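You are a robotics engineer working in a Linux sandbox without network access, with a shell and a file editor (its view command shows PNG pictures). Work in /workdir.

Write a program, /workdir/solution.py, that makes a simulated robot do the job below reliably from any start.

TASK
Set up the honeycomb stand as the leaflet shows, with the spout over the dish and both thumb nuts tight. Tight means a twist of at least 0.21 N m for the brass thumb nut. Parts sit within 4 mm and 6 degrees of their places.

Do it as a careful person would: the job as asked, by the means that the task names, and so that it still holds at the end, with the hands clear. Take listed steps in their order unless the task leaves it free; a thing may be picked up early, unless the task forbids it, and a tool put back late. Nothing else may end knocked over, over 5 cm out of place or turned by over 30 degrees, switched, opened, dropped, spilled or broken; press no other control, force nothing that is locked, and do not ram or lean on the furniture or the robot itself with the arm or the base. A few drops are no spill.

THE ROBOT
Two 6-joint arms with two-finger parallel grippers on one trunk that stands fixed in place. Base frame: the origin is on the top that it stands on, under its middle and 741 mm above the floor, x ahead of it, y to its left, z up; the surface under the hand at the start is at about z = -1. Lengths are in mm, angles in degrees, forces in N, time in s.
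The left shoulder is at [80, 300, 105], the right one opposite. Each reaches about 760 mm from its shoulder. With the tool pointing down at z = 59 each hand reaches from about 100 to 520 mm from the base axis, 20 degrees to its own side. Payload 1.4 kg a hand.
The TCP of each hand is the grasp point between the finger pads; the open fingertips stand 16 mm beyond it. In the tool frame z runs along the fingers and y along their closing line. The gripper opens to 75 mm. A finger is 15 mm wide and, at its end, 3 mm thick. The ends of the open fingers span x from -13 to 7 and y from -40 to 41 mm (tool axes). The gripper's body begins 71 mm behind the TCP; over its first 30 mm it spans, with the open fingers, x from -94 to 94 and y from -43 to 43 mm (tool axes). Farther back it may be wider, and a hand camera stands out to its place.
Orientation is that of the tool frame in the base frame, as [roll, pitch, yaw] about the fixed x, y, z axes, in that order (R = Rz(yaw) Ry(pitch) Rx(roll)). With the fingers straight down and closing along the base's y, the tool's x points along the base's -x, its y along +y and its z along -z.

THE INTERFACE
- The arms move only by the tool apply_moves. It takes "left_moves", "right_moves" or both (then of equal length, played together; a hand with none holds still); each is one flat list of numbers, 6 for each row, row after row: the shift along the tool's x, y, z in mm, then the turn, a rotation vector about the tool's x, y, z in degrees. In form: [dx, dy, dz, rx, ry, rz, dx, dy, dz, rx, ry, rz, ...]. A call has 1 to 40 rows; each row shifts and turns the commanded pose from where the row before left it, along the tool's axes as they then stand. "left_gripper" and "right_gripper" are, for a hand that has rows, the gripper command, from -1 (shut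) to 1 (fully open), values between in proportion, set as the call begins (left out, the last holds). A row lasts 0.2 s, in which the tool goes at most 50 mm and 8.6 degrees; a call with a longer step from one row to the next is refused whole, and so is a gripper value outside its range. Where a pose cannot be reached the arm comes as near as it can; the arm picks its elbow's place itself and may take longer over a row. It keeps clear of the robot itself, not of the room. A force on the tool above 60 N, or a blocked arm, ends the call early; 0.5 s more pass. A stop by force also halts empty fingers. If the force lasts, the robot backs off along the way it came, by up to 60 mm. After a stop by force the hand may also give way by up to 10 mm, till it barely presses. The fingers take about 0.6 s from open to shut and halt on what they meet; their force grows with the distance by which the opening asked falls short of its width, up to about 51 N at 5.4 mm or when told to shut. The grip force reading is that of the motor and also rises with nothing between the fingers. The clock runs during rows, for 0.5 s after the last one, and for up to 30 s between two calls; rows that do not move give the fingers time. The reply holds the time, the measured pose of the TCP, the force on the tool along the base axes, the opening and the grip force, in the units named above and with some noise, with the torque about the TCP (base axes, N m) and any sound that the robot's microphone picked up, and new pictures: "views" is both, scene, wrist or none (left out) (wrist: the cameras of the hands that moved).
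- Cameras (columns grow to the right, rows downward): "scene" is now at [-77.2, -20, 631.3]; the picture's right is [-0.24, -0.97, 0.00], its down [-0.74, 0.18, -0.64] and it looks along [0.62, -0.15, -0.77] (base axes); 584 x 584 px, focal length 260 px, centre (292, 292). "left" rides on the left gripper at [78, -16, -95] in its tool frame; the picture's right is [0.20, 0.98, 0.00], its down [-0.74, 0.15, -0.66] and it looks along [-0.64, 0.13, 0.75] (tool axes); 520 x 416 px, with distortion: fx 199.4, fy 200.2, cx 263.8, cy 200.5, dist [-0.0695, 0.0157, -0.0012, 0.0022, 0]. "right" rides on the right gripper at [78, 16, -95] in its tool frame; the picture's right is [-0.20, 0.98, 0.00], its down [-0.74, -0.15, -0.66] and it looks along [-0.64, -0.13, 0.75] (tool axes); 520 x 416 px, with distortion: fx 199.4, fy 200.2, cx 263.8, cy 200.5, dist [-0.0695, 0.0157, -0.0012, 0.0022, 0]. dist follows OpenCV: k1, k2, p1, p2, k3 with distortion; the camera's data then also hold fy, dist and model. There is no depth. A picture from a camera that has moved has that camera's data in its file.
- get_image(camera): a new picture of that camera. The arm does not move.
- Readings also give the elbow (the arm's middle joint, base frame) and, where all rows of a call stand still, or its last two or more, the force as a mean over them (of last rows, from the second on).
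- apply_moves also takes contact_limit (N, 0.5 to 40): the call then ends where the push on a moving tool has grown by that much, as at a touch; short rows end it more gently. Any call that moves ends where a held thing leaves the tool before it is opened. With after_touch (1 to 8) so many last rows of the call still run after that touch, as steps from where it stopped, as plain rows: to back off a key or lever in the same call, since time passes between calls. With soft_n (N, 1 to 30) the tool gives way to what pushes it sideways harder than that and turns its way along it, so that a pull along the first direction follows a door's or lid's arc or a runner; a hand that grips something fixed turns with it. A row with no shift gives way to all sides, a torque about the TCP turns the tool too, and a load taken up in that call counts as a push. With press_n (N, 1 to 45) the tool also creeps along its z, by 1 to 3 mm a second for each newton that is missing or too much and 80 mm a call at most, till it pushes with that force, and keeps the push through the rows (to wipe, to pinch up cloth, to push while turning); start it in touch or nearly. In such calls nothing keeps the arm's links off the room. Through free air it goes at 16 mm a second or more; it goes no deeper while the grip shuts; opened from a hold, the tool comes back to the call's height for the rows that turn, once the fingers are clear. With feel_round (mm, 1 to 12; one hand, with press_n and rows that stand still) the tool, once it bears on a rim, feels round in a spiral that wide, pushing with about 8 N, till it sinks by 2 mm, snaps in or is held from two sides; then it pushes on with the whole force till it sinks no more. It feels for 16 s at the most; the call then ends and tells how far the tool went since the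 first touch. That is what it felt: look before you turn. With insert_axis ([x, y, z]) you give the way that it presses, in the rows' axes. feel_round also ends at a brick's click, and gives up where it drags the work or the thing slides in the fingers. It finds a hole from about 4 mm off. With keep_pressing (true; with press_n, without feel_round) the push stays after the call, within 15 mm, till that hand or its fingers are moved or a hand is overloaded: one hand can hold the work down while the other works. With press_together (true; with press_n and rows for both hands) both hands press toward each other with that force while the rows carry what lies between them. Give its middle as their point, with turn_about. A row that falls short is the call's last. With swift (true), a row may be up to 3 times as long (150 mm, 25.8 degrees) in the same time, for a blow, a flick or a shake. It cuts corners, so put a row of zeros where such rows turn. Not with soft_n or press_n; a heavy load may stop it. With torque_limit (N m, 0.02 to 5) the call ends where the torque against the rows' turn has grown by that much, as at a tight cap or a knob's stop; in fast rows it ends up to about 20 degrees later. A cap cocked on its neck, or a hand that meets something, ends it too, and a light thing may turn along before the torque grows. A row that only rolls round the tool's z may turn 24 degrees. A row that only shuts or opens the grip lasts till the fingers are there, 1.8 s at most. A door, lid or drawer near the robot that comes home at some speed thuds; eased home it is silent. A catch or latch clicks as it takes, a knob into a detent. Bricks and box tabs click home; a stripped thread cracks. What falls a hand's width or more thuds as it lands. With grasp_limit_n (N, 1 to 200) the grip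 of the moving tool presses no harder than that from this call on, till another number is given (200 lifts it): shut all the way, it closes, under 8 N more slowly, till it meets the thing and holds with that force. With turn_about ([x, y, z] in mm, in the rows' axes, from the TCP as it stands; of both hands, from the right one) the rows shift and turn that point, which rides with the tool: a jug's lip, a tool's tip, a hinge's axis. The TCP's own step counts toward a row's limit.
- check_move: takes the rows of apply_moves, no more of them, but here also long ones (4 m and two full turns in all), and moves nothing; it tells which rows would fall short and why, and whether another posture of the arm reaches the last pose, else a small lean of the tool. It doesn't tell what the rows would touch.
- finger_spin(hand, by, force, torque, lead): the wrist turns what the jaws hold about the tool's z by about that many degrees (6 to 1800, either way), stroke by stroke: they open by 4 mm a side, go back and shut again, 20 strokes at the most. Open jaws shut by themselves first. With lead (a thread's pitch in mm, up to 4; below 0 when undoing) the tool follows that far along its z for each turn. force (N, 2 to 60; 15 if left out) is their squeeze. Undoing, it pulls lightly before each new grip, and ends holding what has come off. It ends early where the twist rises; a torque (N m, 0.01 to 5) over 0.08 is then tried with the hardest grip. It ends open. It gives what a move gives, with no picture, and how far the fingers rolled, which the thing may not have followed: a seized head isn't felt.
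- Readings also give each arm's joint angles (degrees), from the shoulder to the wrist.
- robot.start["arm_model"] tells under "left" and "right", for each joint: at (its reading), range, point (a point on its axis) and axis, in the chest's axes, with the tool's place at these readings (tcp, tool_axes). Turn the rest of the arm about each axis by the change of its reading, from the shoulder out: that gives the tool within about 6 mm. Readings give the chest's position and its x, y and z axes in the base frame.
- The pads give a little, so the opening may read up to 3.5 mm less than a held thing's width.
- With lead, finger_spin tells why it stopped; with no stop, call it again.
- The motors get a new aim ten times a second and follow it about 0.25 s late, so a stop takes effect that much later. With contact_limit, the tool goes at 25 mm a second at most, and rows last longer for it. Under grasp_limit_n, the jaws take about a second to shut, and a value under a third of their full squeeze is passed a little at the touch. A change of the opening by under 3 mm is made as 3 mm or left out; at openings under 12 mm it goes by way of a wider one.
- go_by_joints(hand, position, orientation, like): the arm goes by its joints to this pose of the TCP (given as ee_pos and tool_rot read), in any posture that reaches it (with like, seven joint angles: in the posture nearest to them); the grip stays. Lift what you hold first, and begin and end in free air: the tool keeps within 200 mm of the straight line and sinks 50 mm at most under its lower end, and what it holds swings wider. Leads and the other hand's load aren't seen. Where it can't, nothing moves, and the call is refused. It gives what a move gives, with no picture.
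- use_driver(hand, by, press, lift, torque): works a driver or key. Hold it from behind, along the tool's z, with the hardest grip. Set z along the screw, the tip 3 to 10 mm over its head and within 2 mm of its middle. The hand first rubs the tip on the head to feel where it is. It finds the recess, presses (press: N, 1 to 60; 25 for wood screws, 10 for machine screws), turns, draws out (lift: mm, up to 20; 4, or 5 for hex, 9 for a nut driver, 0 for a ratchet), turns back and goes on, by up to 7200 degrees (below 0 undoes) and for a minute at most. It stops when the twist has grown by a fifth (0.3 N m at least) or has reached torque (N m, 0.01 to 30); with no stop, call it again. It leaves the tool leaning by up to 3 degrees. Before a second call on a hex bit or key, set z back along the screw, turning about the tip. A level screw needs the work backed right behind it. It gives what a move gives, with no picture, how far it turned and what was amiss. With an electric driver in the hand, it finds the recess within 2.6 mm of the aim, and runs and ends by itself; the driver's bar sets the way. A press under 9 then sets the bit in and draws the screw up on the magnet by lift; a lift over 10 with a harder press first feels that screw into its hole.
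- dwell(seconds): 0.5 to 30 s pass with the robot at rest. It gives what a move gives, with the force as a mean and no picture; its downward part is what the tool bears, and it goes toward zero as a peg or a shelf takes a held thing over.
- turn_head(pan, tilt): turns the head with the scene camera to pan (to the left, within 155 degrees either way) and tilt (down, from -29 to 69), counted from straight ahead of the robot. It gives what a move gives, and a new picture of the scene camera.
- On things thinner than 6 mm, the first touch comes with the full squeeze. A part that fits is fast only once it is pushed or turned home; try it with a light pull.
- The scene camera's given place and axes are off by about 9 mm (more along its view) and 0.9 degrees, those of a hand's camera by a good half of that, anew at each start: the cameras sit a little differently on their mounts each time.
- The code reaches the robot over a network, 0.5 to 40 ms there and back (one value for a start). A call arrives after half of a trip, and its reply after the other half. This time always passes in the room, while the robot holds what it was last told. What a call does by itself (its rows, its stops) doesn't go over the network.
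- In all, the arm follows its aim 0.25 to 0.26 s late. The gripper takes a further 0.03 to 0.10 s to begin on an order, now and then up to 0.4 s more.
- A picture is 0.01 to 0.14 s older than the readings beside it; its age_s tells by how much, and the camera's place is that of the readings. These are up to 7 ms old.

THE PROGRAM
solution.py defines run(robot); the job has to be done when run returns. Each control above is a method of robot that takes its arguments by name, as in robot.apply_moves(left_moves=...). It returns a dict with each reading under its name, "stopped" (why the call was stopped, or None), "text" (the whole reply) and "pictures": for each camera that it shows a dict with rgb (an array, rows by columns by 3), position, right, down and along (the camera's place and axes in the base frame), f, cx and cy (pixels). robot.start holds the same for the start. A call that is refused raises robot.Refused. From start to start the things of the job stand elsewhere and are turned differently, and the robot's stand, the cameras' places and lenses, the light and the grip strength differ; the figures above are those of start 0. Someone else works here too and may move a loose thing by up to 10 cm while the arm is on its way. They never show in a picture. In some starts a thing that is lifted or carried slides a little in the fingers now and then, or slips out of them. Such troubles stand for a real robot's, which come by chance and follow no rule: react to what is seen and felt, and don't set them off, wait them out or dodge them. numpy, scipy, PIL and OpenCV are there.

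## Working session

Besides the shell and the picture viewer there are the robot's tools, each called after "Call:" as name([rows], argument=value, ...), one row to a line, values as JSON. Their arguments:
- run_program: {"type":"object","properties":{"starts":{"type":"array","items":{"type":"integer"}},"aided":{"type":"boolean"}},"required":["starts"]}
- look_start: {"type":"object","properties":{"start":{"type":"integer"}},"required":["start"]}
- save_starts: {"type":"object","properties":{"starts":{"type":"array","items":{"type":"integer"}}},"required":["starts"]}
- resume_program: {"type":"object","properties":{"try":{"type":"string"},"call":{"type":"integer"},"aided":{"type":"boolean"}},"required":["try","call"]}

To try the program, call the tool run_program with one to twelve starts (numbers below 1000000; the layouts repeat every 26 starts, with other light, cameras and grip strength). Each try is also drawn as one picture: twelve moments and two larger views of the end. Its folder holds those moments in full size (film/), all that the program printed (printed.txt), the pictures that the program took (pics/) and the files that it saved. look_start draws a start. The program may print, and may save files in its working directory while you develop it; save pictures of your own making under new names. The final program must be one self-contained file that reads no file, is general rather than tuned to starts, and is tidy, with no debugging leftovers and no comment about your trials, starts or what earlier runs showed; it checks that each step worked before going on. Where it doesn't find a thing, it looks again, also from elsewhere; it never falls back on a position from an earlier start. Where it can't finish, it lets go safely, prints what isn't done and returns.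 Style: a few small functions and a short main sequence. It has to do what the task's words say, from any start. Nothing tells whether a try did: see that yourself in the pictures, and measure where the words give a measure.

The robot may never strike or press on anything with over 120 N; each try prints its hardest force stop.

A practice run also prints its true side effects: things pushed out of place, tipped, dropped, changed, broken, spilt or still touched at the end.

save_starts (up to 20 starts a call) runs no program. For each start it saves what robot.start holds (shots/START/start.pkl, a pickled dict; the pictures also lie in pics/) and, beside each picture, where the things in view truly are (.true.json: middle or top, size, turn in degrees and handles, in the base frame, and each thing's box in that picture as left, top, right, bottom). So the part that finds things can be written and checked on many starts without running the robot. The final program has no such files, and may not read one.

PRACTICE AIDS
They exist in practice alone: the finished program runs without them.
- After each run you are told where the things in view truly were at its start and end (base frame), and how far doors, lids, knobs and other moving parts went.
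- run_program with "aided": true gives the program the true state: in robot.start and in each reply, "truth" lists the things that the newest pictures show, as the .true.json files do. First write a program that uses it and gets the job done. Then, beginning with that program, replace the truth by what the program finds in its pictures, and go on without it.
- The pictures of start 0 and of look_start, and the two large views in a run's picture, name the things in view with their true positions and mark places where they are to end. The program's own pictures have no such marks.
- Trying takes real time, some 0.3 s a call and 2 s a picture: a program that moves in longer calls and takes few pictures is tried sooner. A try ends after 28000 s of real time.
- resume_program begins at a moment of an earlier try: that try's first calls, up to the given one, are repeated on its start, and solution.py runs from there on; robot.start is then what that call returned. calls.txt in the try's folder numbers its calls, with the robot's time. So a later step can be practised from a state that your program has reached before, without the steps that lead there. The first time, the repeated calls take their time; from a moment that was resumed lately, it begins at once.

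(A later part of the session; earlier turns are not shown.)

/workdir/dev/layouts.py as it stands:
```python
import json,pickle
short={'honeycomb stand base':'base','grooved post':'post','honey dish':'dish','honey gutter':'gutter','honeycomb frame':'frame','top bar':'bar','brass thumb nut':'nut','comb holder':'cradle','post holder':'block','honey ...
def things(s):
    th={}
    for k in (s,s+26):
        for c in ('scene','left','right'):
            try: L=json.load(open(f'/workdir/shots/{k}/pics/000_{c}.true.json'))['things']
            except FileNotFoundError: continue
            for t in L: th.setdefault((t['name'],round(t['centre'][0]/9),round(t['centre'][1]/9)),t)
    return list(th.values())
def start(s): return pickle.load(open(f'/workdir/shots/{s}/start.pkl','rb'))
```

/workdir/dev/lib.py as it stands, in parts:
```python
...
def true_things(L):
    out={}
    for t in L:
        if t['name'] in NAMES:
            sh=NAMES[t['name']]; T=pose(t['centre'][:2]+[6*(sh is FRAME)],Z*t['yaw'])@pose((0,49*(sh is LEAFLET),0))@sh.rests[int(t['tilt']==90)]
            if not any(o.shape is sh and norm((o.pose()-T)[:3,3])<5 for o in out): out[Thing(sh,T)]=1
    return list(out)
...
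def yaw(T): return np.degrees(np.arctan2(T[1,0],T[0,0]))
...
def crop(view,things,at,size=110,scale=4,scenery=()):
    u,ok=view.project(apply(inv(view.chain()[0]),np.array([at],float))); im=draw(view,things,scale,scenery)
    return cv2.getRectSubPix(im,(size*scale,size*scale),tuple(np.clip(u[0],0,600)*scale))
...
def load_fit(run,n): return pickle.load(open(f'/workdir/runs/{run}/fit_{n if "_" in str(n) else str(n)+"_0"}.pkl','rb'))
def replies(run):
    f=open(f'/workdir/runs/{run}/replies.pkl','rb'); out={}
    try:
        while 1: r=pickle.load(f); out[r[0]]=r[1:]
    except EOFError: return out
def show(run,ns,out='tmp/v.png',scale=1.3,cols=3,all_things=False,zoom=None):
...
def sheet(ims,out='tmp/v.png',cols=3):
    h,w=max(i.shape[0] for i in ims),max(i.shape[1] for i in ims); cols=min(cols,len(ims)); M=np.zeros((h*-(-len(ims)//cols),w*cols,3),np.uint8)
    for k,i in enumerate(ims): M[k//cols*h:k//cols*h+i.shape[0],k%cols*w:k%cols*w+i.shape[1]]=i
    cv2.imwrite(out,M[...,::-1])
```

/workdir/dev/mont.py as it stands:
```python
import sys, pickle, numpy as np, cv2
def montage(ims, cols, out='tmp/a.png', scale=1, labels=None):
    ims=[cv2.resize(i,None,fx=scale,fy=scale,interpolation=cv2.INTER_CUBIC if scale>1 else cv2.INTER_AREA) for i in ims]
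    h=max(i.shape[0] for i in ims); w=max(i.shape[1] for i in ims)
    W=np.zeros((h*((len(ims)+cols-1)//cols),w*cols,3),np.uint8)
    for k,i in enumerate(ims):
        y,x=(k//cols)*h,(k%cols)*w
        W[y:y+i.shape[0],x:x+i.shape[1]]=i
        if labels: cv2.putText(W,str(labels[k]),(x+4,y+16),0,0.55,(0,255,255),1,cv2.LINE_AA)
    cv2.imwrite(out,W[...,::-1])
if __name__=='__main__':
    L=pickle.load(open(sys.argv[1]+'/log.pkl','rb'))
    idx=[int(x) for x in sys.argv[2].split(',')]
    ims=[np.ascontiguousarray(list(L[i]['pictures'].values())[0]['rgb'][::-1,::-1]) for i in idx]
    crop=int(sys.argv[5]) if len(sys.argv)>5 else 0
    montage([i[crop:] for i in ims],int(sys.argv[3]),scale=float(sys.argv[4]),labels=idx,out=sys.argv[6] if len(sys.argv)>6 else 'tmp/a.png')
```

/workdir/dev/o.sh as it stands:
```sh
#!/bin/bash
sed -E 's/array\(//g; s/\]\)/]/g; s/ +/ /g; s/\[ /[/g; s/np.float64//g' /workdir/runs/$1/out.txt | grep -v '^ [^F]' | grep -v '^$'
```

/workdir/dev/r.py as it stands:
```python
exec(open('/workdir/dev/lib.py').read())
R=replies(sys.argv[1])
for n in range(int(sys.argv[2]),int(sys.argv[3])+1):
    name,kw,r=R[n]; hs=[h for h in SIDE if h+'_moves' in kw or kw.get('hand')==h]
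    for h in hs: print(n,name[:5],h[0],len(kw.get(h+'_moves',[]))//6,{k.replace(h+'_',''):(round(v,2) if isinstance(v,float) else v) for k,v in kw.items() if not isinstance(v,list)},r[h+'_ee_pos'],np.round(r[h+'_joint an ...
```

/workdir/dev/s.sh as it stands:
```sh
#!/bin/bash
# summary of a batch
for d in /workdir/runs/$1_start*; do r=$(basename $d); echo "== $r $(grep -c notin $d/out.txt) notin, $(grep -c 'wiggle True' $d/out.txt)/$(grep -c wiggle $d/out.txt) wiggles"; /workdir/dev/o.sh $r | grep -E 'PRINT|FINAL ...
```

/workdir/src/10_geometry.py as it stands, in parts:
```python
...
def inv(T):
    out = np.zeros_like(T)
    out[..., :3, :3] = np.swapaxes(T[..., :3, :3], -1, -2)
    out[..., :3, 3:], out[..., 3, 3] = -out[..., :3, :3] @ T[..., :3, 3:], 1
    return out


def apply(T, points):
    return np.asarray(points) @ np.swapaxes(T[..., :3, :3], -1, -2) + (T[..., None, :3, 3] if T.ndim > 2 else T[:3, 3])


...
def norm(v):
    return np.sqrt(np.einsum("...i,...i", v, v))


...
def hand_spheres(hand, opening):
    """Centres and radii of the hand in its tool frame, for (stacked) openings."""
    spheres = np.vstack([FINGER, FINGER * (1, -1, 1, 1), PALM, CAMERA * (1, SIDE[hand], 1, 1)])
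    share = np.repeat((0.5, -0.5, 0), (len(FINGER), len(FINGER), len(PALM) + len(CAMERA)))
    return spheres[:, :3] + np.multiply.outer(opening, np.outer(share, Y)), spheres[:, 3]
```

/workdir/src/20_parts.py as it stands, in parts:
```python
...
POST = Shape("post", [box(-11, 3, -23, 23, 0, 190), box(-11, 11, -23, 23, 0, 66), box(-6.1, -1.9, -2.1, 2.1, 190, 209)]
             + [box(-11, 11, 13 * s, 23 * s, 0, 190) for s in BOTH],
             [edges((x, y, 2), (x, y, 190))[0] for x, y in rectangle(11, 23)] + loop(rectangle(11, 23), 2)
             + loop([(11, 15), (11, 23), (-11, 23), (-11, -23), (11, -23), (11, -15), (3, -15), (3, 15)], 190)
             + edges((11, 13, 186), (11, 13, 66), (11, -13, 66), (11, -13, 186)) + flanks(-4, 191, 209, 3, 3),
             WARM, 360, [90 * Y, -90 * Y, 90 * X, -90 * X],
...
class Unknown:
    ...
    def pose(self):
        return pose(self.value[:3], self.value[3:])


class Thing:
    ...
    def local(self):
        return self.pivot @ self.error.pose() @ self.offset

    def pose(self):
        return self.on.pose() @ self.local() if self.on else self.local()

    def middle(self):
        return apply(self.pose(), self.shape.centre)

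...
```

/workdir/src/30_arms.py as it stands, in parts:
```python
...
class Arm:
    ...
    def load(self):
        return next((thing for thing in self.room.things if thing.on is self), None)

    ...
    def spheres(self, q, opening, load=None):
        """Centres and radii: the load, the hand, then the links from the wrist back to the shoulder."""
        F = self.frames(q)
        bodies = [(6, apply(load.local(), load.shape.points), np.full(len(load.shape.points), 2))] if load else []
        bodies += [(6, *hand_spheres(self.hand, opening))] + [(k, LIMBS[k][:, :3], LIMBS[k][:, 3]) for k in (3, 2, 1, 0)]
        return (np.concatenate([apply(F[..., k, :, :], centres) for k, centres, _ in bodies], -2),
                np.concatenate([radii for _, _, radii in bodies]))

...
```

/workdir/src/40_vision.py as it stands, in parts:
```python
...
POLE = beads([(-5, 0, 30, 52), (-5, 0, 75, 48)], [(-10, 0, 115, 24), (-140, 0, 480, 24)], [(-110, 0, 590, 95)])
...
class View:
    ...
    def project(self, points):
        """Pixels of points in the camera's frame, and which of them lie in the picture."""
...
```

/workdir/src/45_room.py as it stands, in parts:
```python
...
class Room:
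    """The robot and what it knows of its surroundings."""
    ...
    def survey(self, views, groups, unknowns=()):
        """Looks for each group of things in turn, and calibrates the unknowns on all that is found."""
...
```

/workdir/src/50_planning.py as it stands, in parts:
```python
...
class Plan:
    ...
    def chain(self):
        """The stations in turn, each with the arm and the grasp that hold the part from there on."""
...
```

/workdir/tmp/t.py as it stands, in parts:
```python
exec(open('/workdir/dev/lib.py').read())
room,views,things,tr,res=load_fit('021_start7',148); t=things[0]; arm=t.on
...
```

```bash
cd /workdir; dev/s.sh 023
```

```text
== 023_start0 2 notin, 6/8 wiggles
[152 405s] PRINT post: stopped in row 12 (right hand): the arm was blocked
[308 795s] PRINT top bar: stopped in row 15 (right hand): the held thing left the tool
[360 940s] found top bar 0.37 [563.1 -315.1 6] up1
[605 1562s] PRINT thumb nut: the fingers did not get hold of it
[632 1638s] PRINT thumb nut: stopped in row 8 (left hand): the held thing left the tool
[651 1682s] FINAL dish [-0.3 -42.2 44]y152t0 | post [109.9 28.7 113]y179t0 [-110 29.5 113]y-1t0 | tter [-0.6 7 85]y0t0 | rame [0.5 28.2 146]y-180t0 | bar [-1.5 29 204]y0t0 | nut [114 28 218]y91t0 [-114 29.2 218]y-25t0
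== 023_start12 10 notin, 0/10 wiggles
[147 354s] PRINT dish: it does not go in
[165 399s] PRINT dish: the dish is not where it was
[217 545s] found dish 0.47 [176.4 -210 17] up1
[661 1673s] FINAL dish [0.2 -41.6 44]y112t0 | post [109.5 29.5 113]y179t0 [-109.6 28.4 113]y-1t0 | tter [0.6 8.2 86]y1t0 | rame [-1.1 29.3 147]y1t0 | bar [-1.3 30.2 205]y-180t0 | nut [-113.7 28.7 219]y122t0 [113.7 29.2 219]y-105t0
== 023_start15 0 notin, 1/2 wiggles
[516 1385s] FINAL dish [0.5 -42.2 44]y142t0 | post [109.7 28.8 114]y-180t0 [-109.5 29 114]y-1t0 | tter [0.4 7.8 86]y0t0 | rame [0.5 29.2 147]y0t0 | bar [-0.3 28.6 205]y-180t0 | nut [113.3 29.1 219]y19t0 [-113.7 29.5 219]y163t0
== 023_start17 2 notin, 2/4 wiggles
[536 1357s] FINAL dish | post [109.8 30.2 114]y179t0 [-110.8 27.8 114]y-1t0 | tter [0.6 7.8 86]y1t0 | rame [-0.5 28.3 147]y-179t0 | bar [0.9 28.3 205]y-179t0 | nut [114 30.3 219]y118t0 [-114.4 28.4 219]y-54t0
== 023_start22 4 notin, 10/14 wiggles
[282 719s] PRINT comb frame: it does not sit right
[323 814s] PRINT comb frame: it does not sit right
[362 913s] PRINT comb frame: it does not sit right
[467 1154s] PRINT thumb nut: the thumb nut is not where it was
[519 1299s] found thumb nut 0.09 [438.7 218.3 224.3] up1
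[523 1323s] PRINT thumb nut: the thumb nut is not where it was
[578 1473s] found thumb nut 0.12 [463.7 801.5 8] up1
[613 1562s] PRINT thumb nut: the thumb nut is not where it was
[665 1707s] found thumb nut 0.10 [693 782.2 8] up1
[669 1728s] PRINT thumb nut: the thumb nut is not where it was
[721 1872s] found thumb nut 0.07 [656.4 784.8 8] up1
[721 1872s] PRINT thumb nut: no way to grasp it and bring it there
[723 1894s] PRINT thumb nut: no way to grasp it and bring it there
[723 1894s] PRINT thumb nut: no way to grasp it and bring it there
[723 1894s] PRINT Not done (too many mishaps): thumb nut, thumb nut
[724 1903s] FINAL dish [0.5 -40.8 44]y-10t0 | post [-117.4 28.2 114]y0t4 [115.5 33.8 115]y-180t4 | tter [3.4 13 72]y-1t14 | rame [-6.8 27.2 139]y179t7 | bar [-14.9 31.6 207]y1t0 | nut [-109.3 38.1 220]y-58t0 [-134.1 29.8 225]y81t93
== 023_start4 0 notin, 0/0 wiggles
[61 210s] TEXT left hand out of reach,  (row 2: the arm would meet the robot's body; short by 3 mm and 0 degrees)
[62 211s] PRINT dish: out of reach
[72 238s] TEXT left hand out of reach,  (row 2: the arm would meet the robot's body; short by 4 mm and 0 degrees)
[73 238s] PRINT dish: out of reach
[83 265s] TEXT left hand out of reach,  (row 2: the arm would meet the robot's body; short by 7 mm and 0 degrees)
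[84 265s] PRINT dish: out of reach
[94 292s] TEXT left hand out of reach,  (row 2: the arm would meet the robot's body; short by 4 mm and 0 degrees)
[95 292s] PRINT dish: out of reach
[105 318s] TEXT left hand out of reach,  (row 2: the arm would meet the robot's body; short by 8 mm and 0 degrees)
[106 319s] PRINT dish: out of reach
[116 346s] TEXT left hand out of reach,  (row 2: the arm would meet the robot's body; short by 4 mm and 0 degrees)
[117 346s] PRINT dish: out of reach
[127 373s] TEXT left hand out of reach,  (row 2: the arm would meet the robot's body; short by 6 mm and 0 degrees)
[128 374s] PRINT dish: out of reach
[133 386s] PRINT Not done (too many mishaps): dish, post, post, gutter, comb frame, top bar, thumb nut, thumb nut
[134 388s] FINAL dish | post | tter | rame | bar | nut 
== 023_start7 3 notin, 2/3 wiggles
[59 212s] PRINT dish: the dish is not where it was
[112 363s] found dish 0.44 [184.3 -80.5 17.1] up1
[256 708s] PRINT comb frame: the comb frame is not where it was
[504 1291s] PRINT thumb nut: stopped in row 6 (left hand): the held thing left the tool
[557 1444s] found thumb nut 0.41 [229.4 -100.2 8] up1
[675 1761s] FINAL dish [0.3 -41.2 44]y-146t0 | post [-110.6 28.6 114]y0t0 [109.4 30.6 114]y179t0 | tter [0.2 8.1 86]y1t0 | rame [-0.2 30.1 147]y1t0 | bar [-0 29.2 205]y-179t0 | nut [113.5 30 219]y174t0 [-113.6 28.3 219]y-69t0
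== 023_start8 0 notin, 0/1 wiggles
[113 326s] PRINT post: the fingers did not get hold of it
[124 352s] PRINT post: the fingers did not get hold of it
[135 376s] PRINT post: the fingers did not get hold of it
[146 397s] PRINT post: the fingers did not get hold of it
[157 419s] PRINT post: the fingers did not get hold of it
[168 443s] PRINT post: the fingers did not get hold of it
[179 467s] PRINT post: the fingers did not get hold of it
[183 476s] PRINT Not done (too many mishaps): post, gutter, comb frame, top bar, thumb nut, thumb nut
[184 477s] FINAL dish [0.8 -41.8 44]y50t0 | post [110.6 28.2 113]y-180t0 | tter | rame | bar | nut 
```

```bash
cd /workdir && dev/o.sh 023_start22 | awk -F'[[ ]' '$2>170 && $2<300' | cut -c1-150; echo; dev/o.sh 023_start8 | awk -F'[[ ]' '$2>100 && $2<125' | cut -c1-150; python3 dev/r.py 023_start8 107 113; dev/o.sh 023_start12 | awk -F'[[ ]' '$2>55 && $2<90' | cut -c1-150
```

```text
[172 445s 728r] conf post 1 [1.5 1.7] [1.6 0.1 -2.3] 2.4
[172 445s 728r] took left 21.7 [-0.1 15.6 176.5]
[180 481s 788r] conf base 3 [1.1 1.1] [-1.5 0.6 -0.0] 0.1
[180 481s 788r] conf post 3 [1.4 1.4] [0.1 -0.0 -0.4] 0.3
[183 484s 793r] settled [-0.1 0.6 22.8] [-111.4 28.5 134.0]y1t0 [109.5 28.4 114.0]y-179t0
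[185 489s 802r] wiggle True [0.7 -8.3 1.9] [-110.2 27.7 114.0]y1t0 [109.3 29.4 114.0]y-179t0
[186 490s 806r] IN [-0.9 3.4 1.7] [-110.4 28.7 114.0]y1t0 [109.3 29.4 114.0]y-179t0 
[190 495s 813r] insp 2 1.5 [-0.1 -0.8 2.1 -0.2 -0.0 0.5] [-110.4 28.7 114.0]y1t0 [109.3 29.4 114.0]y-179t0
[190 495s 813r] checkpoint gutter
[194 515s 831r] conf gutter 1 [1.0 1.0] [-4.3 -0.6 0.0] 0.3
[200 522s 839r] conf gutter 1 [1.7 1.7] [3.4 0.0 -0.5] 2.4
[200 522s 839r] took right 2.2 [-16.0 -38.6 21.9]
[206 547s 881r] conf base 3 [1.1 1.1] [-0.4 2.3 0.0] 0.2
[206 547s 881r] conf gutter 3 [0.8 0.8] [-1.9 0.7 2.8] 2.4
[209 551s 885r] settled [-0.5 0.2 140.2] [0.1 9.2 225.0]y1t1
[215 562s 901r] wiggle True [8.7 -8.5 31.1] [6.8 1.5 118.0]y2t5
[218 568s 912r] wiggle True [6.4 -6.7 2.5] [4.5 3.0 89.0]y2t4
[219 571s 916r] IN [3.4 -1.5 -0.5] [3.4 7.9 85.0]y0t1 
[223 575s 923r] insp 2 0.5 [0.1 2.8 1.7 3.4 2.6 0.4] [4.2 9.1 72.0]y1t15
[223 575s 923r] checkpoint comb frame
[228 600s 941r] conf comb frame 1 [1.5 1.5] [-2.3 1.2 -0.0] 0.5
[234 606s 949r] conf comb frame 1 [1.3 1.3] [-1.7 0.1 -4.0] 2.1
[234 606s 949r] took left 23.8 [1.2 -0.6 90.5]
[238 629s 979r] conf comb frame 1 [1.6 1.6] [2.0 -1.1 1.6] 2.1
[245 637s 989r] conf comb frame 1 [1.0 1.0] [-1.0 -1.1 0.0] 0.6
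[245 637s 989r] put down
[250 657s 1006r] conf comb frame 1 [1.7 1.7] [-1.9 -3.4 -0.0] 0.6
[256 664s 1013r] conf comb frame 1 [1.4 1.4] [-1.2 0.4 1.1] 0.4
[256 664s 1013r] took right 23.8 [21.5 0.1 93.5]
[262 683s 1043r] conf base 3 [1.0 0.9] [-4.2 1.1 0.0] 1.4
[262 683s 1044r] conf comb frame 3 [1.4 1.3] [0.1 0.0 -0.0] 0.1
[266 688s 1049r] settled [0.2 0.4 122.1] [0.1 23.5 271.0]y-179t1
[273 701s 1068r] wiggle True [3.4 -1.6 6.2] [-0.7 22.4 157.0]y-180t1
[274 703s 1073r] IN [0.1 -2.5 3.3] [-0.7 22.4 153.0]y-179t1 
[278 707s 1079r] insp 2 1.5 [4.3 -0.0 3.0 0.9 -0.6 -0.4] [-0.7 22.4 153.0]y-180t0
[280 713s 1085r] insp 3 1.4 [-0.2 -7.4 7.2 0.3 -0.0 0.3] [-0.7 22.4 153.0]y-180t0
[282 719s 1090r] insp 4 1.2 [-0.9 -5.8 4.7 -0.0 0.0 -0.1] [-0.7 22.4 153.0]y-180t0
[282 719s 1090r] PRINT comb frame: it does not sit right
[291 748s 1112r] conf comb frame 1 [1.0 1.0] [0.0 0.0 0.0] 0.0
[297 759s 1128r] conf comb frame 1 [1.3 1.3] [-1.3 0.7 -0.9] 1.4
[297 759s 1128r] took right 23.8 [18.9 -0.0 92.8]

[101 302s 550r] IN [1.1 -1.0 1.6] [109.6 28.4 114.0]y-180t0 
[105 306s 557r] insp 2 2.5 [0.0 -0.3 1.3 -0.2 0.0 1.1] [110.6 28.2 113.0]y-180t0
[105 306s 557r] checkpoint post
[109 322s 570r] conf post 1 [0.9 0.9] [0.4 -5.7 -0.0] 1.1
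[113 326s 574r] PRINT post: the fingers did not get hold of it
[120 348s 593r] conf post 1 [1.1 1.1] [5.3 -1.8 -0.0] 1.6
[124 352s 596r] PRINT post: the fingers did not get hold of it
107 apply r 11 {} [353.8, -176.6, 65.9] [16, 5, 0, 113, 50, 64, -63] F [-1.3, -0.2, 0.6] w 69.5 0.0  
108 apply r 10 {'gripper': 0.87} [322.1, -248.6, 56.6] [14, 0, 0, 120, 59, 80, -86] F [1.4, -0.1, -0.7] w 69.5 0.0  
109 apply r 1 {'views': 'wrist'} [322.0, -248.4, 56.5] [14, 0, 0, 120, 59, 80, -86] F [0.2, 0.2, 0.2] w 69.5 0.0  
110 apply r 4 {} [319.3, -251.8, 31.6] [14, 1, 0, 124, 54, 80, -87] F [0.2, 0.0, 0.6] w 69.5 0.0  
111 apply r 2 {} [319.9, -251.3, 16.6] [14, 3, 0, 126, 50, 80, -87] F [-0.5, -0.1, 0.8] w 69.5 0.1  
112 apply r 2 {} [319.9, -249.9, 8.5] [14, 4, 0, 127, 48, 80, -87] F [-0.2, -1.6, 3.4] w 69.5 0.0  
113 apply r 1 {'grasp_limit_n': 200, 'gripper': -1.0} [321.6, -249.2, 8.5] [14, 4, 0, 127, 48, 80, -86] F [0.4, -0.6, 1.0] w 35.5 52.8  
[59 204s 411r] conf dish 1 [1.0 0.9] [-0.3 2.9 -0.0] 1.4
[65 212s 419r] conf dish 1 [0.9 0.9] [-0.3 -0.5 -1.9] 1.5
[65 212s 419r] took right 55.5 [0.8 0.9 22.6]
[71 237s 456r] conf base 3 [1.3 1.3] [-1.5 0.4 0.0] 0.2
[71 237s 456r] conf dish 3 [1.0 1.0] [1.9 -0.5 -2.3] 3.0
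[73 240s 459r] settled [0.6 0.1 10.4] [2.2 -41.2 53.0]y-93t2
[75 244s 466r] wiggle False [0.1 0.4 5.6] [1.0 -40.4 49.0]y-93t1
[75 244s 466r] notin [0.1 0.4 5.6] [1.0 -40.4 49.0]y-93t1 
[77 246s 471r] conf base 2 [1.4 1.4] [-0.1 -1.0 0.0] 0.1
[77 246s 471r] conf dish 2 [1.0 1.0] [0.0 -0.3 -0.4] 1.3
[79 248s 474r] settled [-1.2 1.0 11.8] [0.1 -40.6 54.0]y-92t1
[81 252s 481r] wiggle False [0.1 0.2 5.5] [1.2 -41.4 49.0]y-93t1
[81 252s 481r] notin [0.1 0.2 5.5] [1.2 -41.4 49.0]y-93t1 
[83 254s 485r] conf base 2 [1.4 1.4] [0.1 0.1 0.0] 0.1
[83 254s 485r] conf dish 2 [0.9 0.9] [-0.1 -0.2 -0.2] 0.9
[86 256s 488r] settled [0.3 -1.7 11.8] [1.4 -42.4 54.0]y-91t0
[88 261s 495r] wiggle False [0.1 -1.6 5.3] [1.4 -42.4 49.0]y-93t1
[88 261s 495r] notin [0.1 -1.6 5.3] [1.4 -42.4 49.0]y-93t1 
```

```bash
cd /workdir && cat > tmp/gap.py <<'E'
exec(open('/workdir/dev/lib.py').read())
run=sys.argv[1]; R=replies(run)
for n,(name,kw,r) in R.items():
    if 'would meet' in r['text'] or 'blocked' in r['text']:
        room=Room(types.SimpleNamespace(start=r)); A=[a for a in room.arms if a.hand+'_moves' in kw][0]; B=A.other
        a,ra=A.spheres(A.read,A.opening); out=[]
        for nm,S in (('pole',POLE),('other',np.c_[B.spheres(B.read,B.opening)]),('own',np.c_[a,ra][-9:])):
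            D=cdist(a,S[:,:3])-ra[:,None]-S[:,3]
            if nm=='own': D[-16:]=999
            i,j=np.unravel_index(D.argmin(),D.shape)
            if D[i,j]<90: out.append(f'{nm} {D[i,j]:.0f} #{i} {a[i].round()} r{ra[i]:.0f} vs {S[j].round()}')
        print(n,r['text'].split('\n')[0][-70:],A.read.round(),out)
E
python3 tmp/gap.py 023_start4 | head -3; python3 tmp/gap.py 023_start0; python3 - <<'E'
exec(open('/workdir/dev/lib.py').read())
show('023_start12',[77],scale=1.5)
E
```

```text
61 time_s: 210.3 [-67.   4.  44.  54. -26. -57.] ['pole 3 #25 [22. 52. 31.] r4 vs [-5.  0. 30. 52.]', 'own 85 #7 [ 68. 141.  74.] r13 vs [ 66. 286. 105.  50.]']
72 time_s: 237.6 [-67.   4.  44.  54. -26. -57.] ['pole 3 #25 [24. 52. 28.] r4 vs [-5.  0. 30. 52.]', 'own 87 #7 [ 69. 140.  72.] r13 vs [ 66. 286. 105.  50.]']
83 time_s: 264.6 [-68.   4.  43.  55. -26. -57.] ['pole 3 #25 [22. 52. 32.] r4 vs [-5.  0. 30. 52.]', 'own 85 #7 [ 69. 140.  77.] r13 vs [ 66. 286. 105.  50.]']
151 time_s: 404.0 [ 37.  10.   8.  10.  40. -29.] ['other 76 #0 [372.  82. 204.] r3 vs [306. 123. 161.  10.]']
```

View /workdir/tmp/v.png

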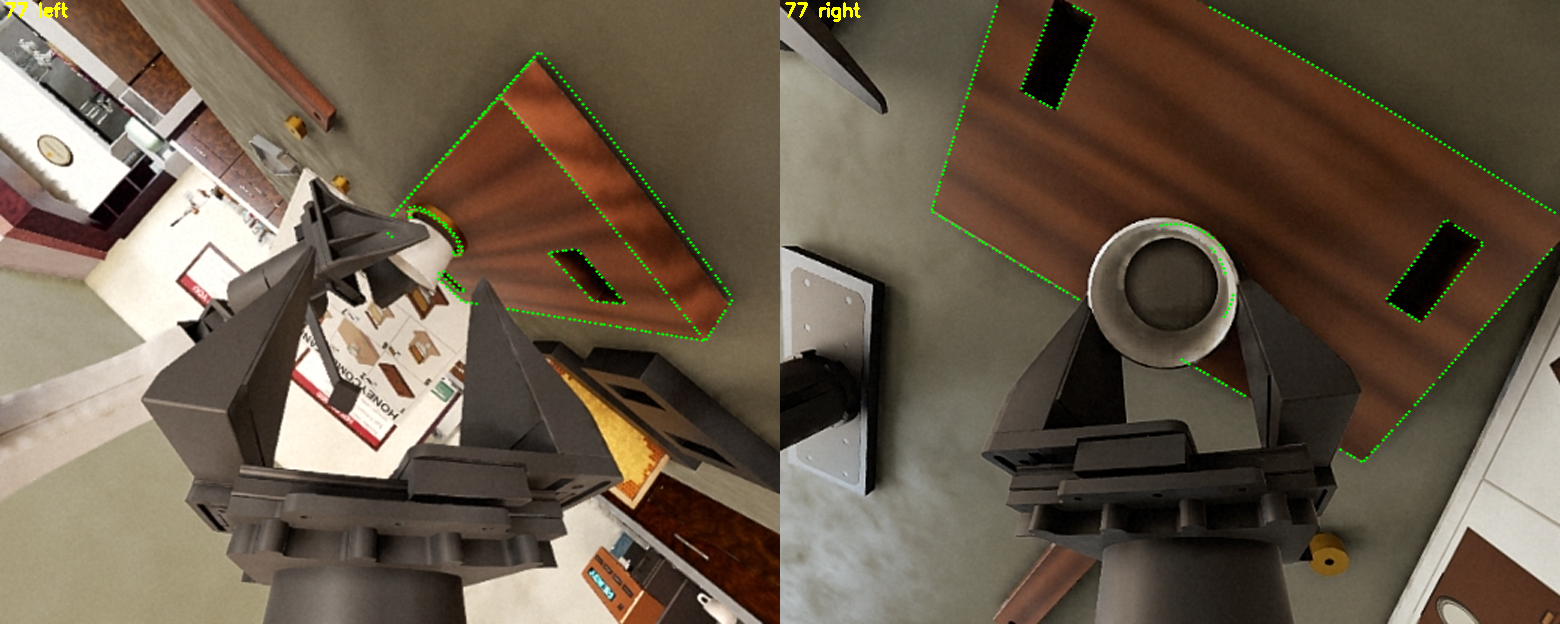

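```bash
cd /workdir && dev/o.sh 023_start12 | awk -F'[[ ]' '$2>90 && $2<245' | grep -E "notin|PRINT|IN|took|put|found" | cut -c1-130; python3 dev/r.py 023_start12 73 75; python3 dev/r.py 023_start12 158 165;  python3 - <<'E'
exec(open('/workdir/dev/lib.py').read())
show('023_start12',['71_1','165'],zoom=(lambda room,th:th[0].middle(),110,4),cols=4)
room,v,th,tr,_=load_fit('023_start12','71_1'); c,r=hand_spheres('right',55.5); p=apply(inv(th[0].local()),c); k=np.argsort(p[:,2]-r)[:4]; print(p[k],r[k])
R=replies('023_start12')
for n in range(150,167): print(n,[ (t['centre'],t['tilt']) for t in R[n][2]['truth'] if 'dish' in t['name']],end='')
E
```

```text
[98 272s 513r] notin [0.7 2.0 5.1] [1.8 -39.3 49.0]y-93t1 
[107 295s 546r] notin [0.2 -1.1 6.0] [0.2 -41.6 49.0]y-92t1 
[115 305s 560r] notin [0.9 -1.6 5.3] [1.4 -42.4 49.0]y-92t1 
[122 314s 575r] notin [-0.5 1.5 5.4] [-0.1 -39.6 49.0]y-92t0 
[128 322s 588r] notin [-0.6 -2.0 5.5] [0.4 -42.6 49.0]y-91t2 
[140 345s 621r] notin [4.1 1.8 7.4] [4.8 -38.8 51.0]y-90t1 
[146 353s 633r] notin [-1.1 0.9 3.6] [-1.9 -41.0 49.0]y-92t2 
[147 354s 634r] PRINT dish: it does not go in
[158 381s 670r] put down
[165 399s 686r] PRINT dish: the dish is not where it was
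[217 545s 826r] found dish 0.47 [176.4 -210.0 17.0] up1
[227 572s 858r] took right 56.2 [-0.1 0.7 23.6]
[238 607s 905r] IN [1.3 -0.1 3.1] [1.4 -42.4 48.0]y112t1 
73 apply r 1 {} [320.4, -104.1, 52.0] [15, 23, 0, 106, 63, 60, 76] F [-0.2, -0.2, 0.5] w 55.5 58.0  
74 apply r 4 {} [320.1, -102.9, 47.6] [15, 23, 0, 106, 61, 60, 76] F [0.5, -0.9, 4.7] w 55.5 57.7  
75 apply r 12 {} [319.7, -103.5, 47.2] [16, 23, 0, 106, 62, 60, 76] F [-1.1, -0.9, 4.3] w 55.5 57.7  
158 apply r 1 {'views': 'wrist'} [241.1, -210.2, 44.3] [5, 22, 0, 113, 75, 72, 30] F [0.4, -0.1, -2.0] w 69.2 0.2  
159 apply r 2 {} [240.9, -209.8, 44.3] [6, 22, 0, 113, 75, 72, 30] F [0.2, 0.1, -0.7] w 69.2 0.0  
160 apply r 1 {'gripper': 1.0} [240.8, -209.6, 44.3] [6, 22, 0, 113, 75, 72, 30] F [1.1, -0.2, -0.3] w 75.1 0.0  
161 apply r 6 {} [253.7, -215.0, 70.1] [4, 22, 0, 106, 82, 72, 28] F [-1.5, 0.1, -0.9] w 75.1 0.0  
162 apply r 26 {} [219.4, -627.1, 324.1] [-65, 11, 0, 49, 82, 88, 1] F [0.6, 0.7, -0.8] w 75.1 0.0  
163 apply r 14 {} [352.7, -391.4, 154.7] [-24, 10, 0, 86, 77, 82, 20] F [0.4, 0.6, -0.2] w 75.1 0.1  
164 apply r 13 {'gripper': 1.0} [240.4, -214.1, 61.4] [7, 10, 0, 116, 72, 77, 35] F [1.1, 0.1, -0.1] w 75.1 0.1  
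165 apply r 1 {'views': 'wrist'} [240.4, -214.1, 61.4] [7, 10, 0, 116, 72, 77, 35] F [0.1, -0.3, -0.2] w 75.1 0.0  
[[ 30.37  -5.94   8.79]
 [ 32.27  -0.94   9.44]
 [-25.28  15.07  10.09]
 [-23.38  20.07  10.75]] [3. 3. 3. 3.]
150 [([228.0, -205.0, 44.0], 2)]151 [([228.0, -205.0, 44.0], 2)]152 [([229.0, -207.0, 26.0], 0)]153 [([229.0, -208.0, 14.0], 0)]154 [([229.0, -208.0, 9.0], 0)]155 [([229.0, -207.0, 9.0], 0)]156 [([229.0, -207.0, 9.0], 0)]157 [([229.0, -207.0, 9.0], 0)]158 [([229.0, -207.0, 9.0], 0)]159 [([229.0, -207.0, 9.0], 0)]160 [([229.0, -207.0, 9.0], 0)]161 [([229.0, -207.0, 9.0], 0)]162 [([229.0, -207.0, 9.0], 0)]163 [([229.0, -207.0, 9.0], 0)]164 [([176.0, -206.0, 9.0], 0)]165 [([176.0, -206.0, 9.0], 0)]166 [([176.0, -206.0, 9.0], 0)]
```

View /workdir/tmp/v.png

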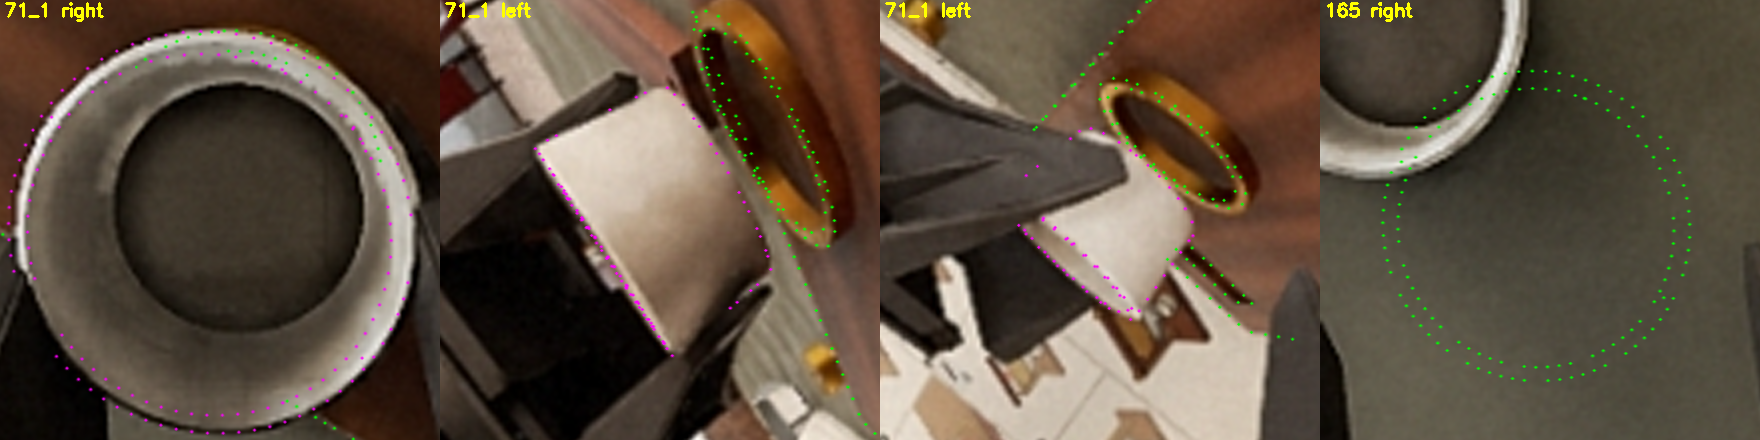

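```bash
cd /workdir && dev/o.sh 023_start0 | awk -F'[[ ]' '($2>128 && $2<165) || ($2>296 && $2<310) || $2>525' | grep -v TEXT| cut -c1-130; python3 dev/r.py 023_start0 148 153; python3 dev/r.py 023_start0 600 606;  python3 dev/r.py 023_start0 624 632; dev/o.sh 023_start7 | awk -F'[[ ]' '($2>240 && $2<275)' | cut -c1-130
```

```text
[129 373s 639r] settled [-17.6 6.2 45.4] [109.9 28.7 113.0]y-180t0 [-119.6 35.7 132.0]y2t3
[131 377s 648r] wiggle False [-16.5 7.1 44.7] [109.9 28.7 113.0]y-180t0 [-122.6 36.4 132.0]y2t3
[131 377s 648r] notin [-16.5 7.1 44.7] [109.9 28.7 113.0]y-180t0 [-122.6 36.4 132.0]y2t3 
[133 379s 652r] conf base 2 [1.2 1.2] [0.8 1.1 -0.0] 0.1
[133 379s 652r] conf post 2 [1.2 1.1] [3.8 0.3 -0.4] 3.5
[139 388s 666r] settled [-9.2 6.6 34.1] [109.9 28.7 113.0]y-180t0 [-116.6 36.0 132.0]y0t3
[141 392s 674r] wiggle False [-5.9 5.8 32.8] [109.9 28.7 113.0]y-180t0 [-116.7 37.0 132.0]y0t3
[141 392s 674r] notin [-5.9 5.8 32.8] [109.9 28.7 113.0]y-180t0 [-116.7 37.0 132.0]y0t3 
[143 393s 677r] conf base 2 [1.2 1.2] [1.3 1.2 -0.0] 0.2
[143 393s 678r] conf post 2 [1.0 1.2] [8.2 0.2 3.6] 1.8
[149 399s 689r] settled [1.8 5.2 22.7] [109.9 28.7 113.0]y-180t0 [-111.7 37.4 131.0]y-1t5
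[151 404s 697r] STOP stopped in row 12 (right hand): the arm was blocked; the commanded pose is now the measured one
[152 405s 698r] PRINT post: stopped in row 12 (right hand): the arm was blocked; the commanded pose is now the measured one
[156 423s 728r] conf post 1 [1.4 1.4] [0.3 -0.4 5.6] 4.7
[163 432s 742r] conf post 1 [1.6 1.6] [8.8 8.3 0.0] 4.1
[163 432s 742r] put down
[300 782s 1176r] conf top bar 1 [1.6 1.6] [-0.5 1.1 -0.0] 0.0
[306 789s 1184r] conf top bar 1 [1.6 1.7] [2.6 0.6 0.1] 0.9
[306 789s 1184r] took right 35.1 [4.6 0.5 17.4]
[307 794s 1190r] STOP stopped in row 15 (right hand): the held thing left the tool; the commanded pose is now the measured one
[308 795s 1191r] PRINT top bar: stopped in row 15 (right hand): the held thing left the tool; the commanded pose is now the measur
[530 1361s 1890r] conf thumb nut 1 [1.1 1.1] [-1.0 -0.5 0.4] 0.9
[530 1361s 1890r] took left 26.6 [4.3 5.9 17.9]
[536 1383s 1918r] conf base 3 [1.1 1.1] [0.7 0.9 0.0] 0.3
[536 1383s 1919r] conf thumb nut 3 [0.6 0.6] [1.0 -0.1 -1.1] 1.2
[540 1388s 1926r] settled [-0.1 -0.2 1.0] [113.9 29.0 218.0]y92t0 [-114.0 29.2 224.0]y4t0
[543 1393s 1938r] IN [-0.8 -0.1 0.9] [114.9 29.1 218.0]y91t0 [-115.1 30.1 225.0]y-26t1 
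[546 1397s 1943r] stroke left 50 125.0
[550 1410s 1953r] conf thumb nut 1 [0.9 0.9] [-0.0 0.0 0.1] 0.0
[605 1562s 2167r] PRINT thumb nut: the fingers did not get hold of it
[609 1572s 2175r] stroke left 50 125.0
[612 1582s 2182r] conf thumb nut 1 [0.9 0.9] [0.2 0.1 -0.0] 0.2
[631 1638s 2276r] STOP stopped in row 8 (left hand): the held thing left the tool; the commanded pose is now the measured one
[632 1638s 2277r] PRINT thumb nut: stopped in row 8 (left hand): the held thing left the tool; the commanded pose is now the measu
[633 1645s 2282r] stroke left 50 125.0
[636 1654s 2289r] conf thumb nut 1 [0.9 0.9] [-0.1 0.3 -0.5] 0.2
[640 1664s 2304r] STOP stopped in row 13 (left hand): the torque grew by the amount asked; the commanded pose is now the measured 
[645 1670s 2312r] STOP stopped in row 4 (left hand): the torque grew by the amount asked; the commanded pose is now the measured o
[649 1674s 2317r] insp 2 0.9 [0.4 0.1 0.2 -0.0 -0.5 0.0] [-114.0 29.2 218.0]y-25t0
[651 1682s 2324r] FINAL dish [-0.3 -42.2 44.0]y152t0 | post [109.9 28.7 113.0]y179t0 [-110.0 29.5 113.0]y-1t0 | tter [-0.6 7.0 85.
148 apply r 2 {} [387.0, 72.1, 201.9] [38, 11, 0, 97, 13, 51, -28] F [2.0, -0.7, 19.2] w 45.5 50.3  
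149 apply r 2 {} [387.3, 71.2, 200.4] [38, 11, 0, 97, 13, 50, -28] F [1.9, 0.5, 19.4] w 45.5 50.7  
150 apply r 4 {} [386.1, 69.6, 197.9] [38, 11, 0, 99, 11, 50, -28] F [2.8, -0.8, 23.0] w 45.5 50.6  
151 apply r 12 {} [393.7, 69.1, 216.7] [37, 10, 0, 98, 10, 50, -29] F [0.1, 0.3, 0.0] w 45.5 50.5 stopped in row 12 (right hand): the arm was blocked; the com 
152 go_by r 0 {'hand': 'right'} [393.7, 66.2, 213.5] [37, 10, 0, 98, 11, 50, -29] F [-1.0, -0.9, -1.4] w 45.5 50.7  
153 apply l 21 {} [421.7, 406.4, 225.4] [-12, -14, 0, 110, 31, 90, -36] F [0.8, -0.6, -1.5] w 75.1 0.0  
600 apply l 19 {} [386.8, 64.0, 239.5] [50, 22, 0, 59, 86, 141, 77] F [-1.3, 4.8, -3.2] w 46.2 0.1  
601 apply l 1 {'grasp_limit_n': 20, 'gripper': -1.0} [388.2, 61.3, 239.7] [50, 22, 0, 58, 86, 141, 77] F [0.1, 0.7, 0.6] w 25.2 18.7  
602 apply l 18 {'torque_limit': 0.4} [388.7, 83.0, 229.2] [20, 21, 0, 61, 84, 46, -64] F [-2.4, 1.9, -0.5] w 25.2 18.4  
603 apply l 1 {'gripper': 0.23} [386.2, 80.2, 228.8] [21, 21, 0, 60, 85, 45, -64] F [-1.0, 0.2, -1.5] w 46.2 0.1  
604 apply l 18 {} [388.4, 65.4, 241.4] [50, 22, 0, 58, 87, 141, 77] F [-0.6, 2.4, -1.0] w 46.2 0.2  
605 apply l 1 {'grasp_limit_n': 20, 'gripper': -1.0} [386.1, 59.7, 243.8] [51, 22, 0, 57, 86, 140, 77] F [-1.0, -0.7, 0.7] w 0.0 12.4  
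606 apply l 2 {} [378.6, 59.8, 244.7] [52, 22, 0, 57, 88, 140, 78] F [-0.1, 0.8, -1.5] w 0.0 11.8  
624 apply l 1 {'grasp_limit_n': 200, 'gripper': -1.0} [387.9, 61.3, 238.1] [50, 22, 0, 59, 85, 140, 77] F [0.3, -0.7, -0.1] w 24.8 50.8  
625 apply l 22 {'torque_limit': 0.4} [383.3, 74.1, 230.5] [36, -5, 0, 96, 41, 94, 7] F [1.0, -0.8, 1.7] w 24.8 51.1  
626 apply l 21 {'torque_limit': 0.4} [389.7, 83.9, 228.1] [20, 21, 0, 60, 84, 46, -64] F [-2.1, 3.8, -0.3] w 24.8 50.9  
627 apply l 1 {'gripper': 0.23} [387.6, 80.2, 227.6] [21, 22, 0, 60, 85, 45, -64] F [-1.1, 0.4, -0.8] w 45.9 0.0  
628 apply l 18 {} [387.1, 63.8, 237.8] [50, 22, 0, 59, 86, 141, 77] F [-0.2, 2.5, -1.5] w 45.9 0.0  
629 apply l 1 {'grasp_limit_n': 200, 'gripper': -1.0} [388.7, 60.4, 238.5] [51, 22, 0, 59, 85, 141, 77] F [0.1, 0.2, 0.4] w 24.8 51.2  
630 apply l 22 {'torque_limit': 0.4} [384.7, 73.3, 230.9] [36, -4, 0, 96, 41, 94, 8] F [-1.6, 1.8, 2.8] w 24.8 50.8  
631 apply l 21 {'torque_limit': 0.4} [384.4, 77.2, 237.0] [28, -2, 0, 92, 45, 71, -13] F [0.3, 1.2, 0.7] w 0.0 39.1 stopped in row 8 (left hand): the held thing left the tool;  
632 go_by l 0 {'hand': 'left'} [384.9, 77.9, 236.7] [28, -2, 0, 92, 45, 71, -13] F [1.0, 1.2, 0.3] w 0.0 39.4  
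[241 674s 958r] IN [-0.3 2.4 1.7] [-0.9 9.0 87.0]y1t0 
[245 678s 964r] insp 2 0.9 [-1.6 0.4 -0.2 2.3 0.1 -0.3] [-0.8 8.0 86.0]y1t2
[245 678s 964r] checkpoint comb frame
[250 702s 983r] conf comb frame 1 [1.5 1.5] [0.6 0.0 0.0] 0.2
[256 708s 991r] conf comb frame 1 [0.2 0.2] [0.0 0.0 0.0] 0.0
[256 708s 991r] PRINT comb frame: the comb frame is not where it was
[259 724s 1015r] conf comb frame 1 [0.3 0.6] [21.7 -0.6 -0.8] 9.3
[266 732s 1025r] conf comb frame 1 [1.2 1.2] [7.5 -7.4 -0.0] 0.6
[266 732s 1025r] put down
[271 755s 1043r] conf comb frame 1 [1.2 1.2] [3.6 2.2 -0.0] 0.5
```

```bash
cd /workdir && cat >> dev/lib.py <<'E'
def load_survey2(run,n=55):
    room,views,a=pickle.load(open(f'/workdir/runs/{run}/survey_{n}.pkl','rb')); s=int(run.split('start')[1])%26
    return room,views,a,true_things([t for k,r in replies(run).items() if n-55<k<=n for t in r[2].get('truth',[])]+layouts.things(s)*(n==55))
E
head -1 runs/023_start*/out.txt | grep surv; cat > tmp/t.py <<'E'
exec(open('/workdir/dev/lib.py').read())
room,views,a,truth=load_survey2('023_start8')
of=fit
def fit(views,things,*a,**k):
    T=things[0].pose(); r=of(views,things,*a,**k)
    if len(things)==1 and things[0].shape is POST and (r[0][0]>0.15 or min(norm(t.middle()-things[0].middle()) for t in truth if t.shape is POST)<40): print(apply(T,POST.centre).round(),round(yaw(T)),'->',things[0].middle().round(),round(yaw(things[0].pose())),r[0],r[1])
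    return r
room.survey(views,*a); print([(t.middle().round(),yaw(t.pose())) for t in truth if t.shape is POST])
P=[t for t in truth if t.shape is POST and t.middle()[0]<300][0]
ims=[crop(v,[P],P.middle(),160,2,room.things) for v in views if v.project(apply(inv(v.chain()[0]),P.middle()[None]))[1][0]]
sheet(ims,cols=5)
E
python3 tmp/t.py
```

```text
[55 164s 376r] surveyed 0.36
[55 164s 379r] surveyed 0.36
[55 164s 382r] surveyed 0.35
[55 164s 378r] surveyed 0.36
[55 163s 367r] surveyed 0.38
[55 165s 381r] surveyed 0.25
[55 163s 379r] surveyed 0.39
[55 163s 380r] surveyed 0.23
[464. 308. 104.] 180 -> [470. 309. 104.] -169 [0.29] [1523]
[460. 304. 104.] 0 -> [470. 309. 104.] 10 [0.29] [1146]
[184. 456. 104.] 180 -> [189. 451. 104.] 143 [0.14] [746]
[444. 288. 104.] -60 -> [444. 286. 104.] -58 [0.11] [1305]
[448. 288. 104.] 120 -> [450. 279. 104.] 114 [0.1] [1318]
[460. 300. 104.] -120 -> [469. 308. 104.] -125 [0.18] [1500]
[184. 456. 104.] 0 -> [185. 458. 104.] -19 [0.13] [798]
[200. 428. 104.] 180 -> [192. 427. 104.] 179 [0.15] [860]
[484. 312. 104.] -60 -> [481. 312. 104.] -82 [0.16] [1314]
[200. 424. 104.] 0 -> [204. 429. 104.] -4 [0.12] [888]
[ 320. -236.   11.] 99 -> [ 317. -236.   11.] 171 [0.2] [1280]
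[ 312. -188.   11.] -86 -> [ 309. -183.   11.] 177 [0.18] [1283]
[ 308. -168.   11.] 99 -> [ 307. -169.   11.] 169 [0.17] [1340]
[ 324. -252.   11.] -86 -> [ 319. -253.   11.] -161 [0.21] [1174]
[ 328. -260.   11.] 99 -> [ 321. -257.   11.] 12 [0.18] [1594]
[328. 248.  23.] 15 -> [333. 251.  23.] 16 [0.16] [982]
[324. 264.  23.] 15 -> [329. 268.  23.] 15 [0.17] [917]
[440. 292. 104.] -60 -> [447. 285. 104.] -51 [0.1] [1160]
[448. 300. 104.] 180 -> [456. 303. 104.] 159 [0.16] [1556]
[184. 456. 104.] 180 -> [194. 444. 104.] 174 [0.16] [749]
[440. 292. 104.] 120 -> [442. 301. 104.] 121 [0.08] [1206]
[184. 456. 104.] 0 -> [183. 461. 105.] -14 [0.14] [784]
[200. 428. 104.] 180 -> [194. 443. 104.] 172 [0.17] [754]
[200. 424. 104.] 0 -> [204. 429. 104.] -4 [0.12] [883]
[ 320. -236.   11.] 99 -> [ 317. -236.   11.] 171 [0.21] [1280]
[ 312. -188.   11.] -86 -> [ 309. -183.   11.] 175 [0.18] [1283]
[ 308. -168.   11.] 99 -> [ 307. -169.   11.] 172 [0.17] [1341]
[ 324. -252.   11.] -86 -> [ 319. -253.   11.] -161 [0.21] [1175]
[ 328. -260.   11.] 99 -> [ 321. -257.   11.] 13 [0.18] [1595]
[328. 248.  23.] 15 -> [334. 248.  23.] 16 [0.16] [980]
[324. 264.  23.] 15 -> [329. 267.  23.] 15 [0.17] [921]
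[(array([193., 445., 104.]), np.float64(124.0)), (array([468., 310., 105.]), np.float64(-170.0))]
```

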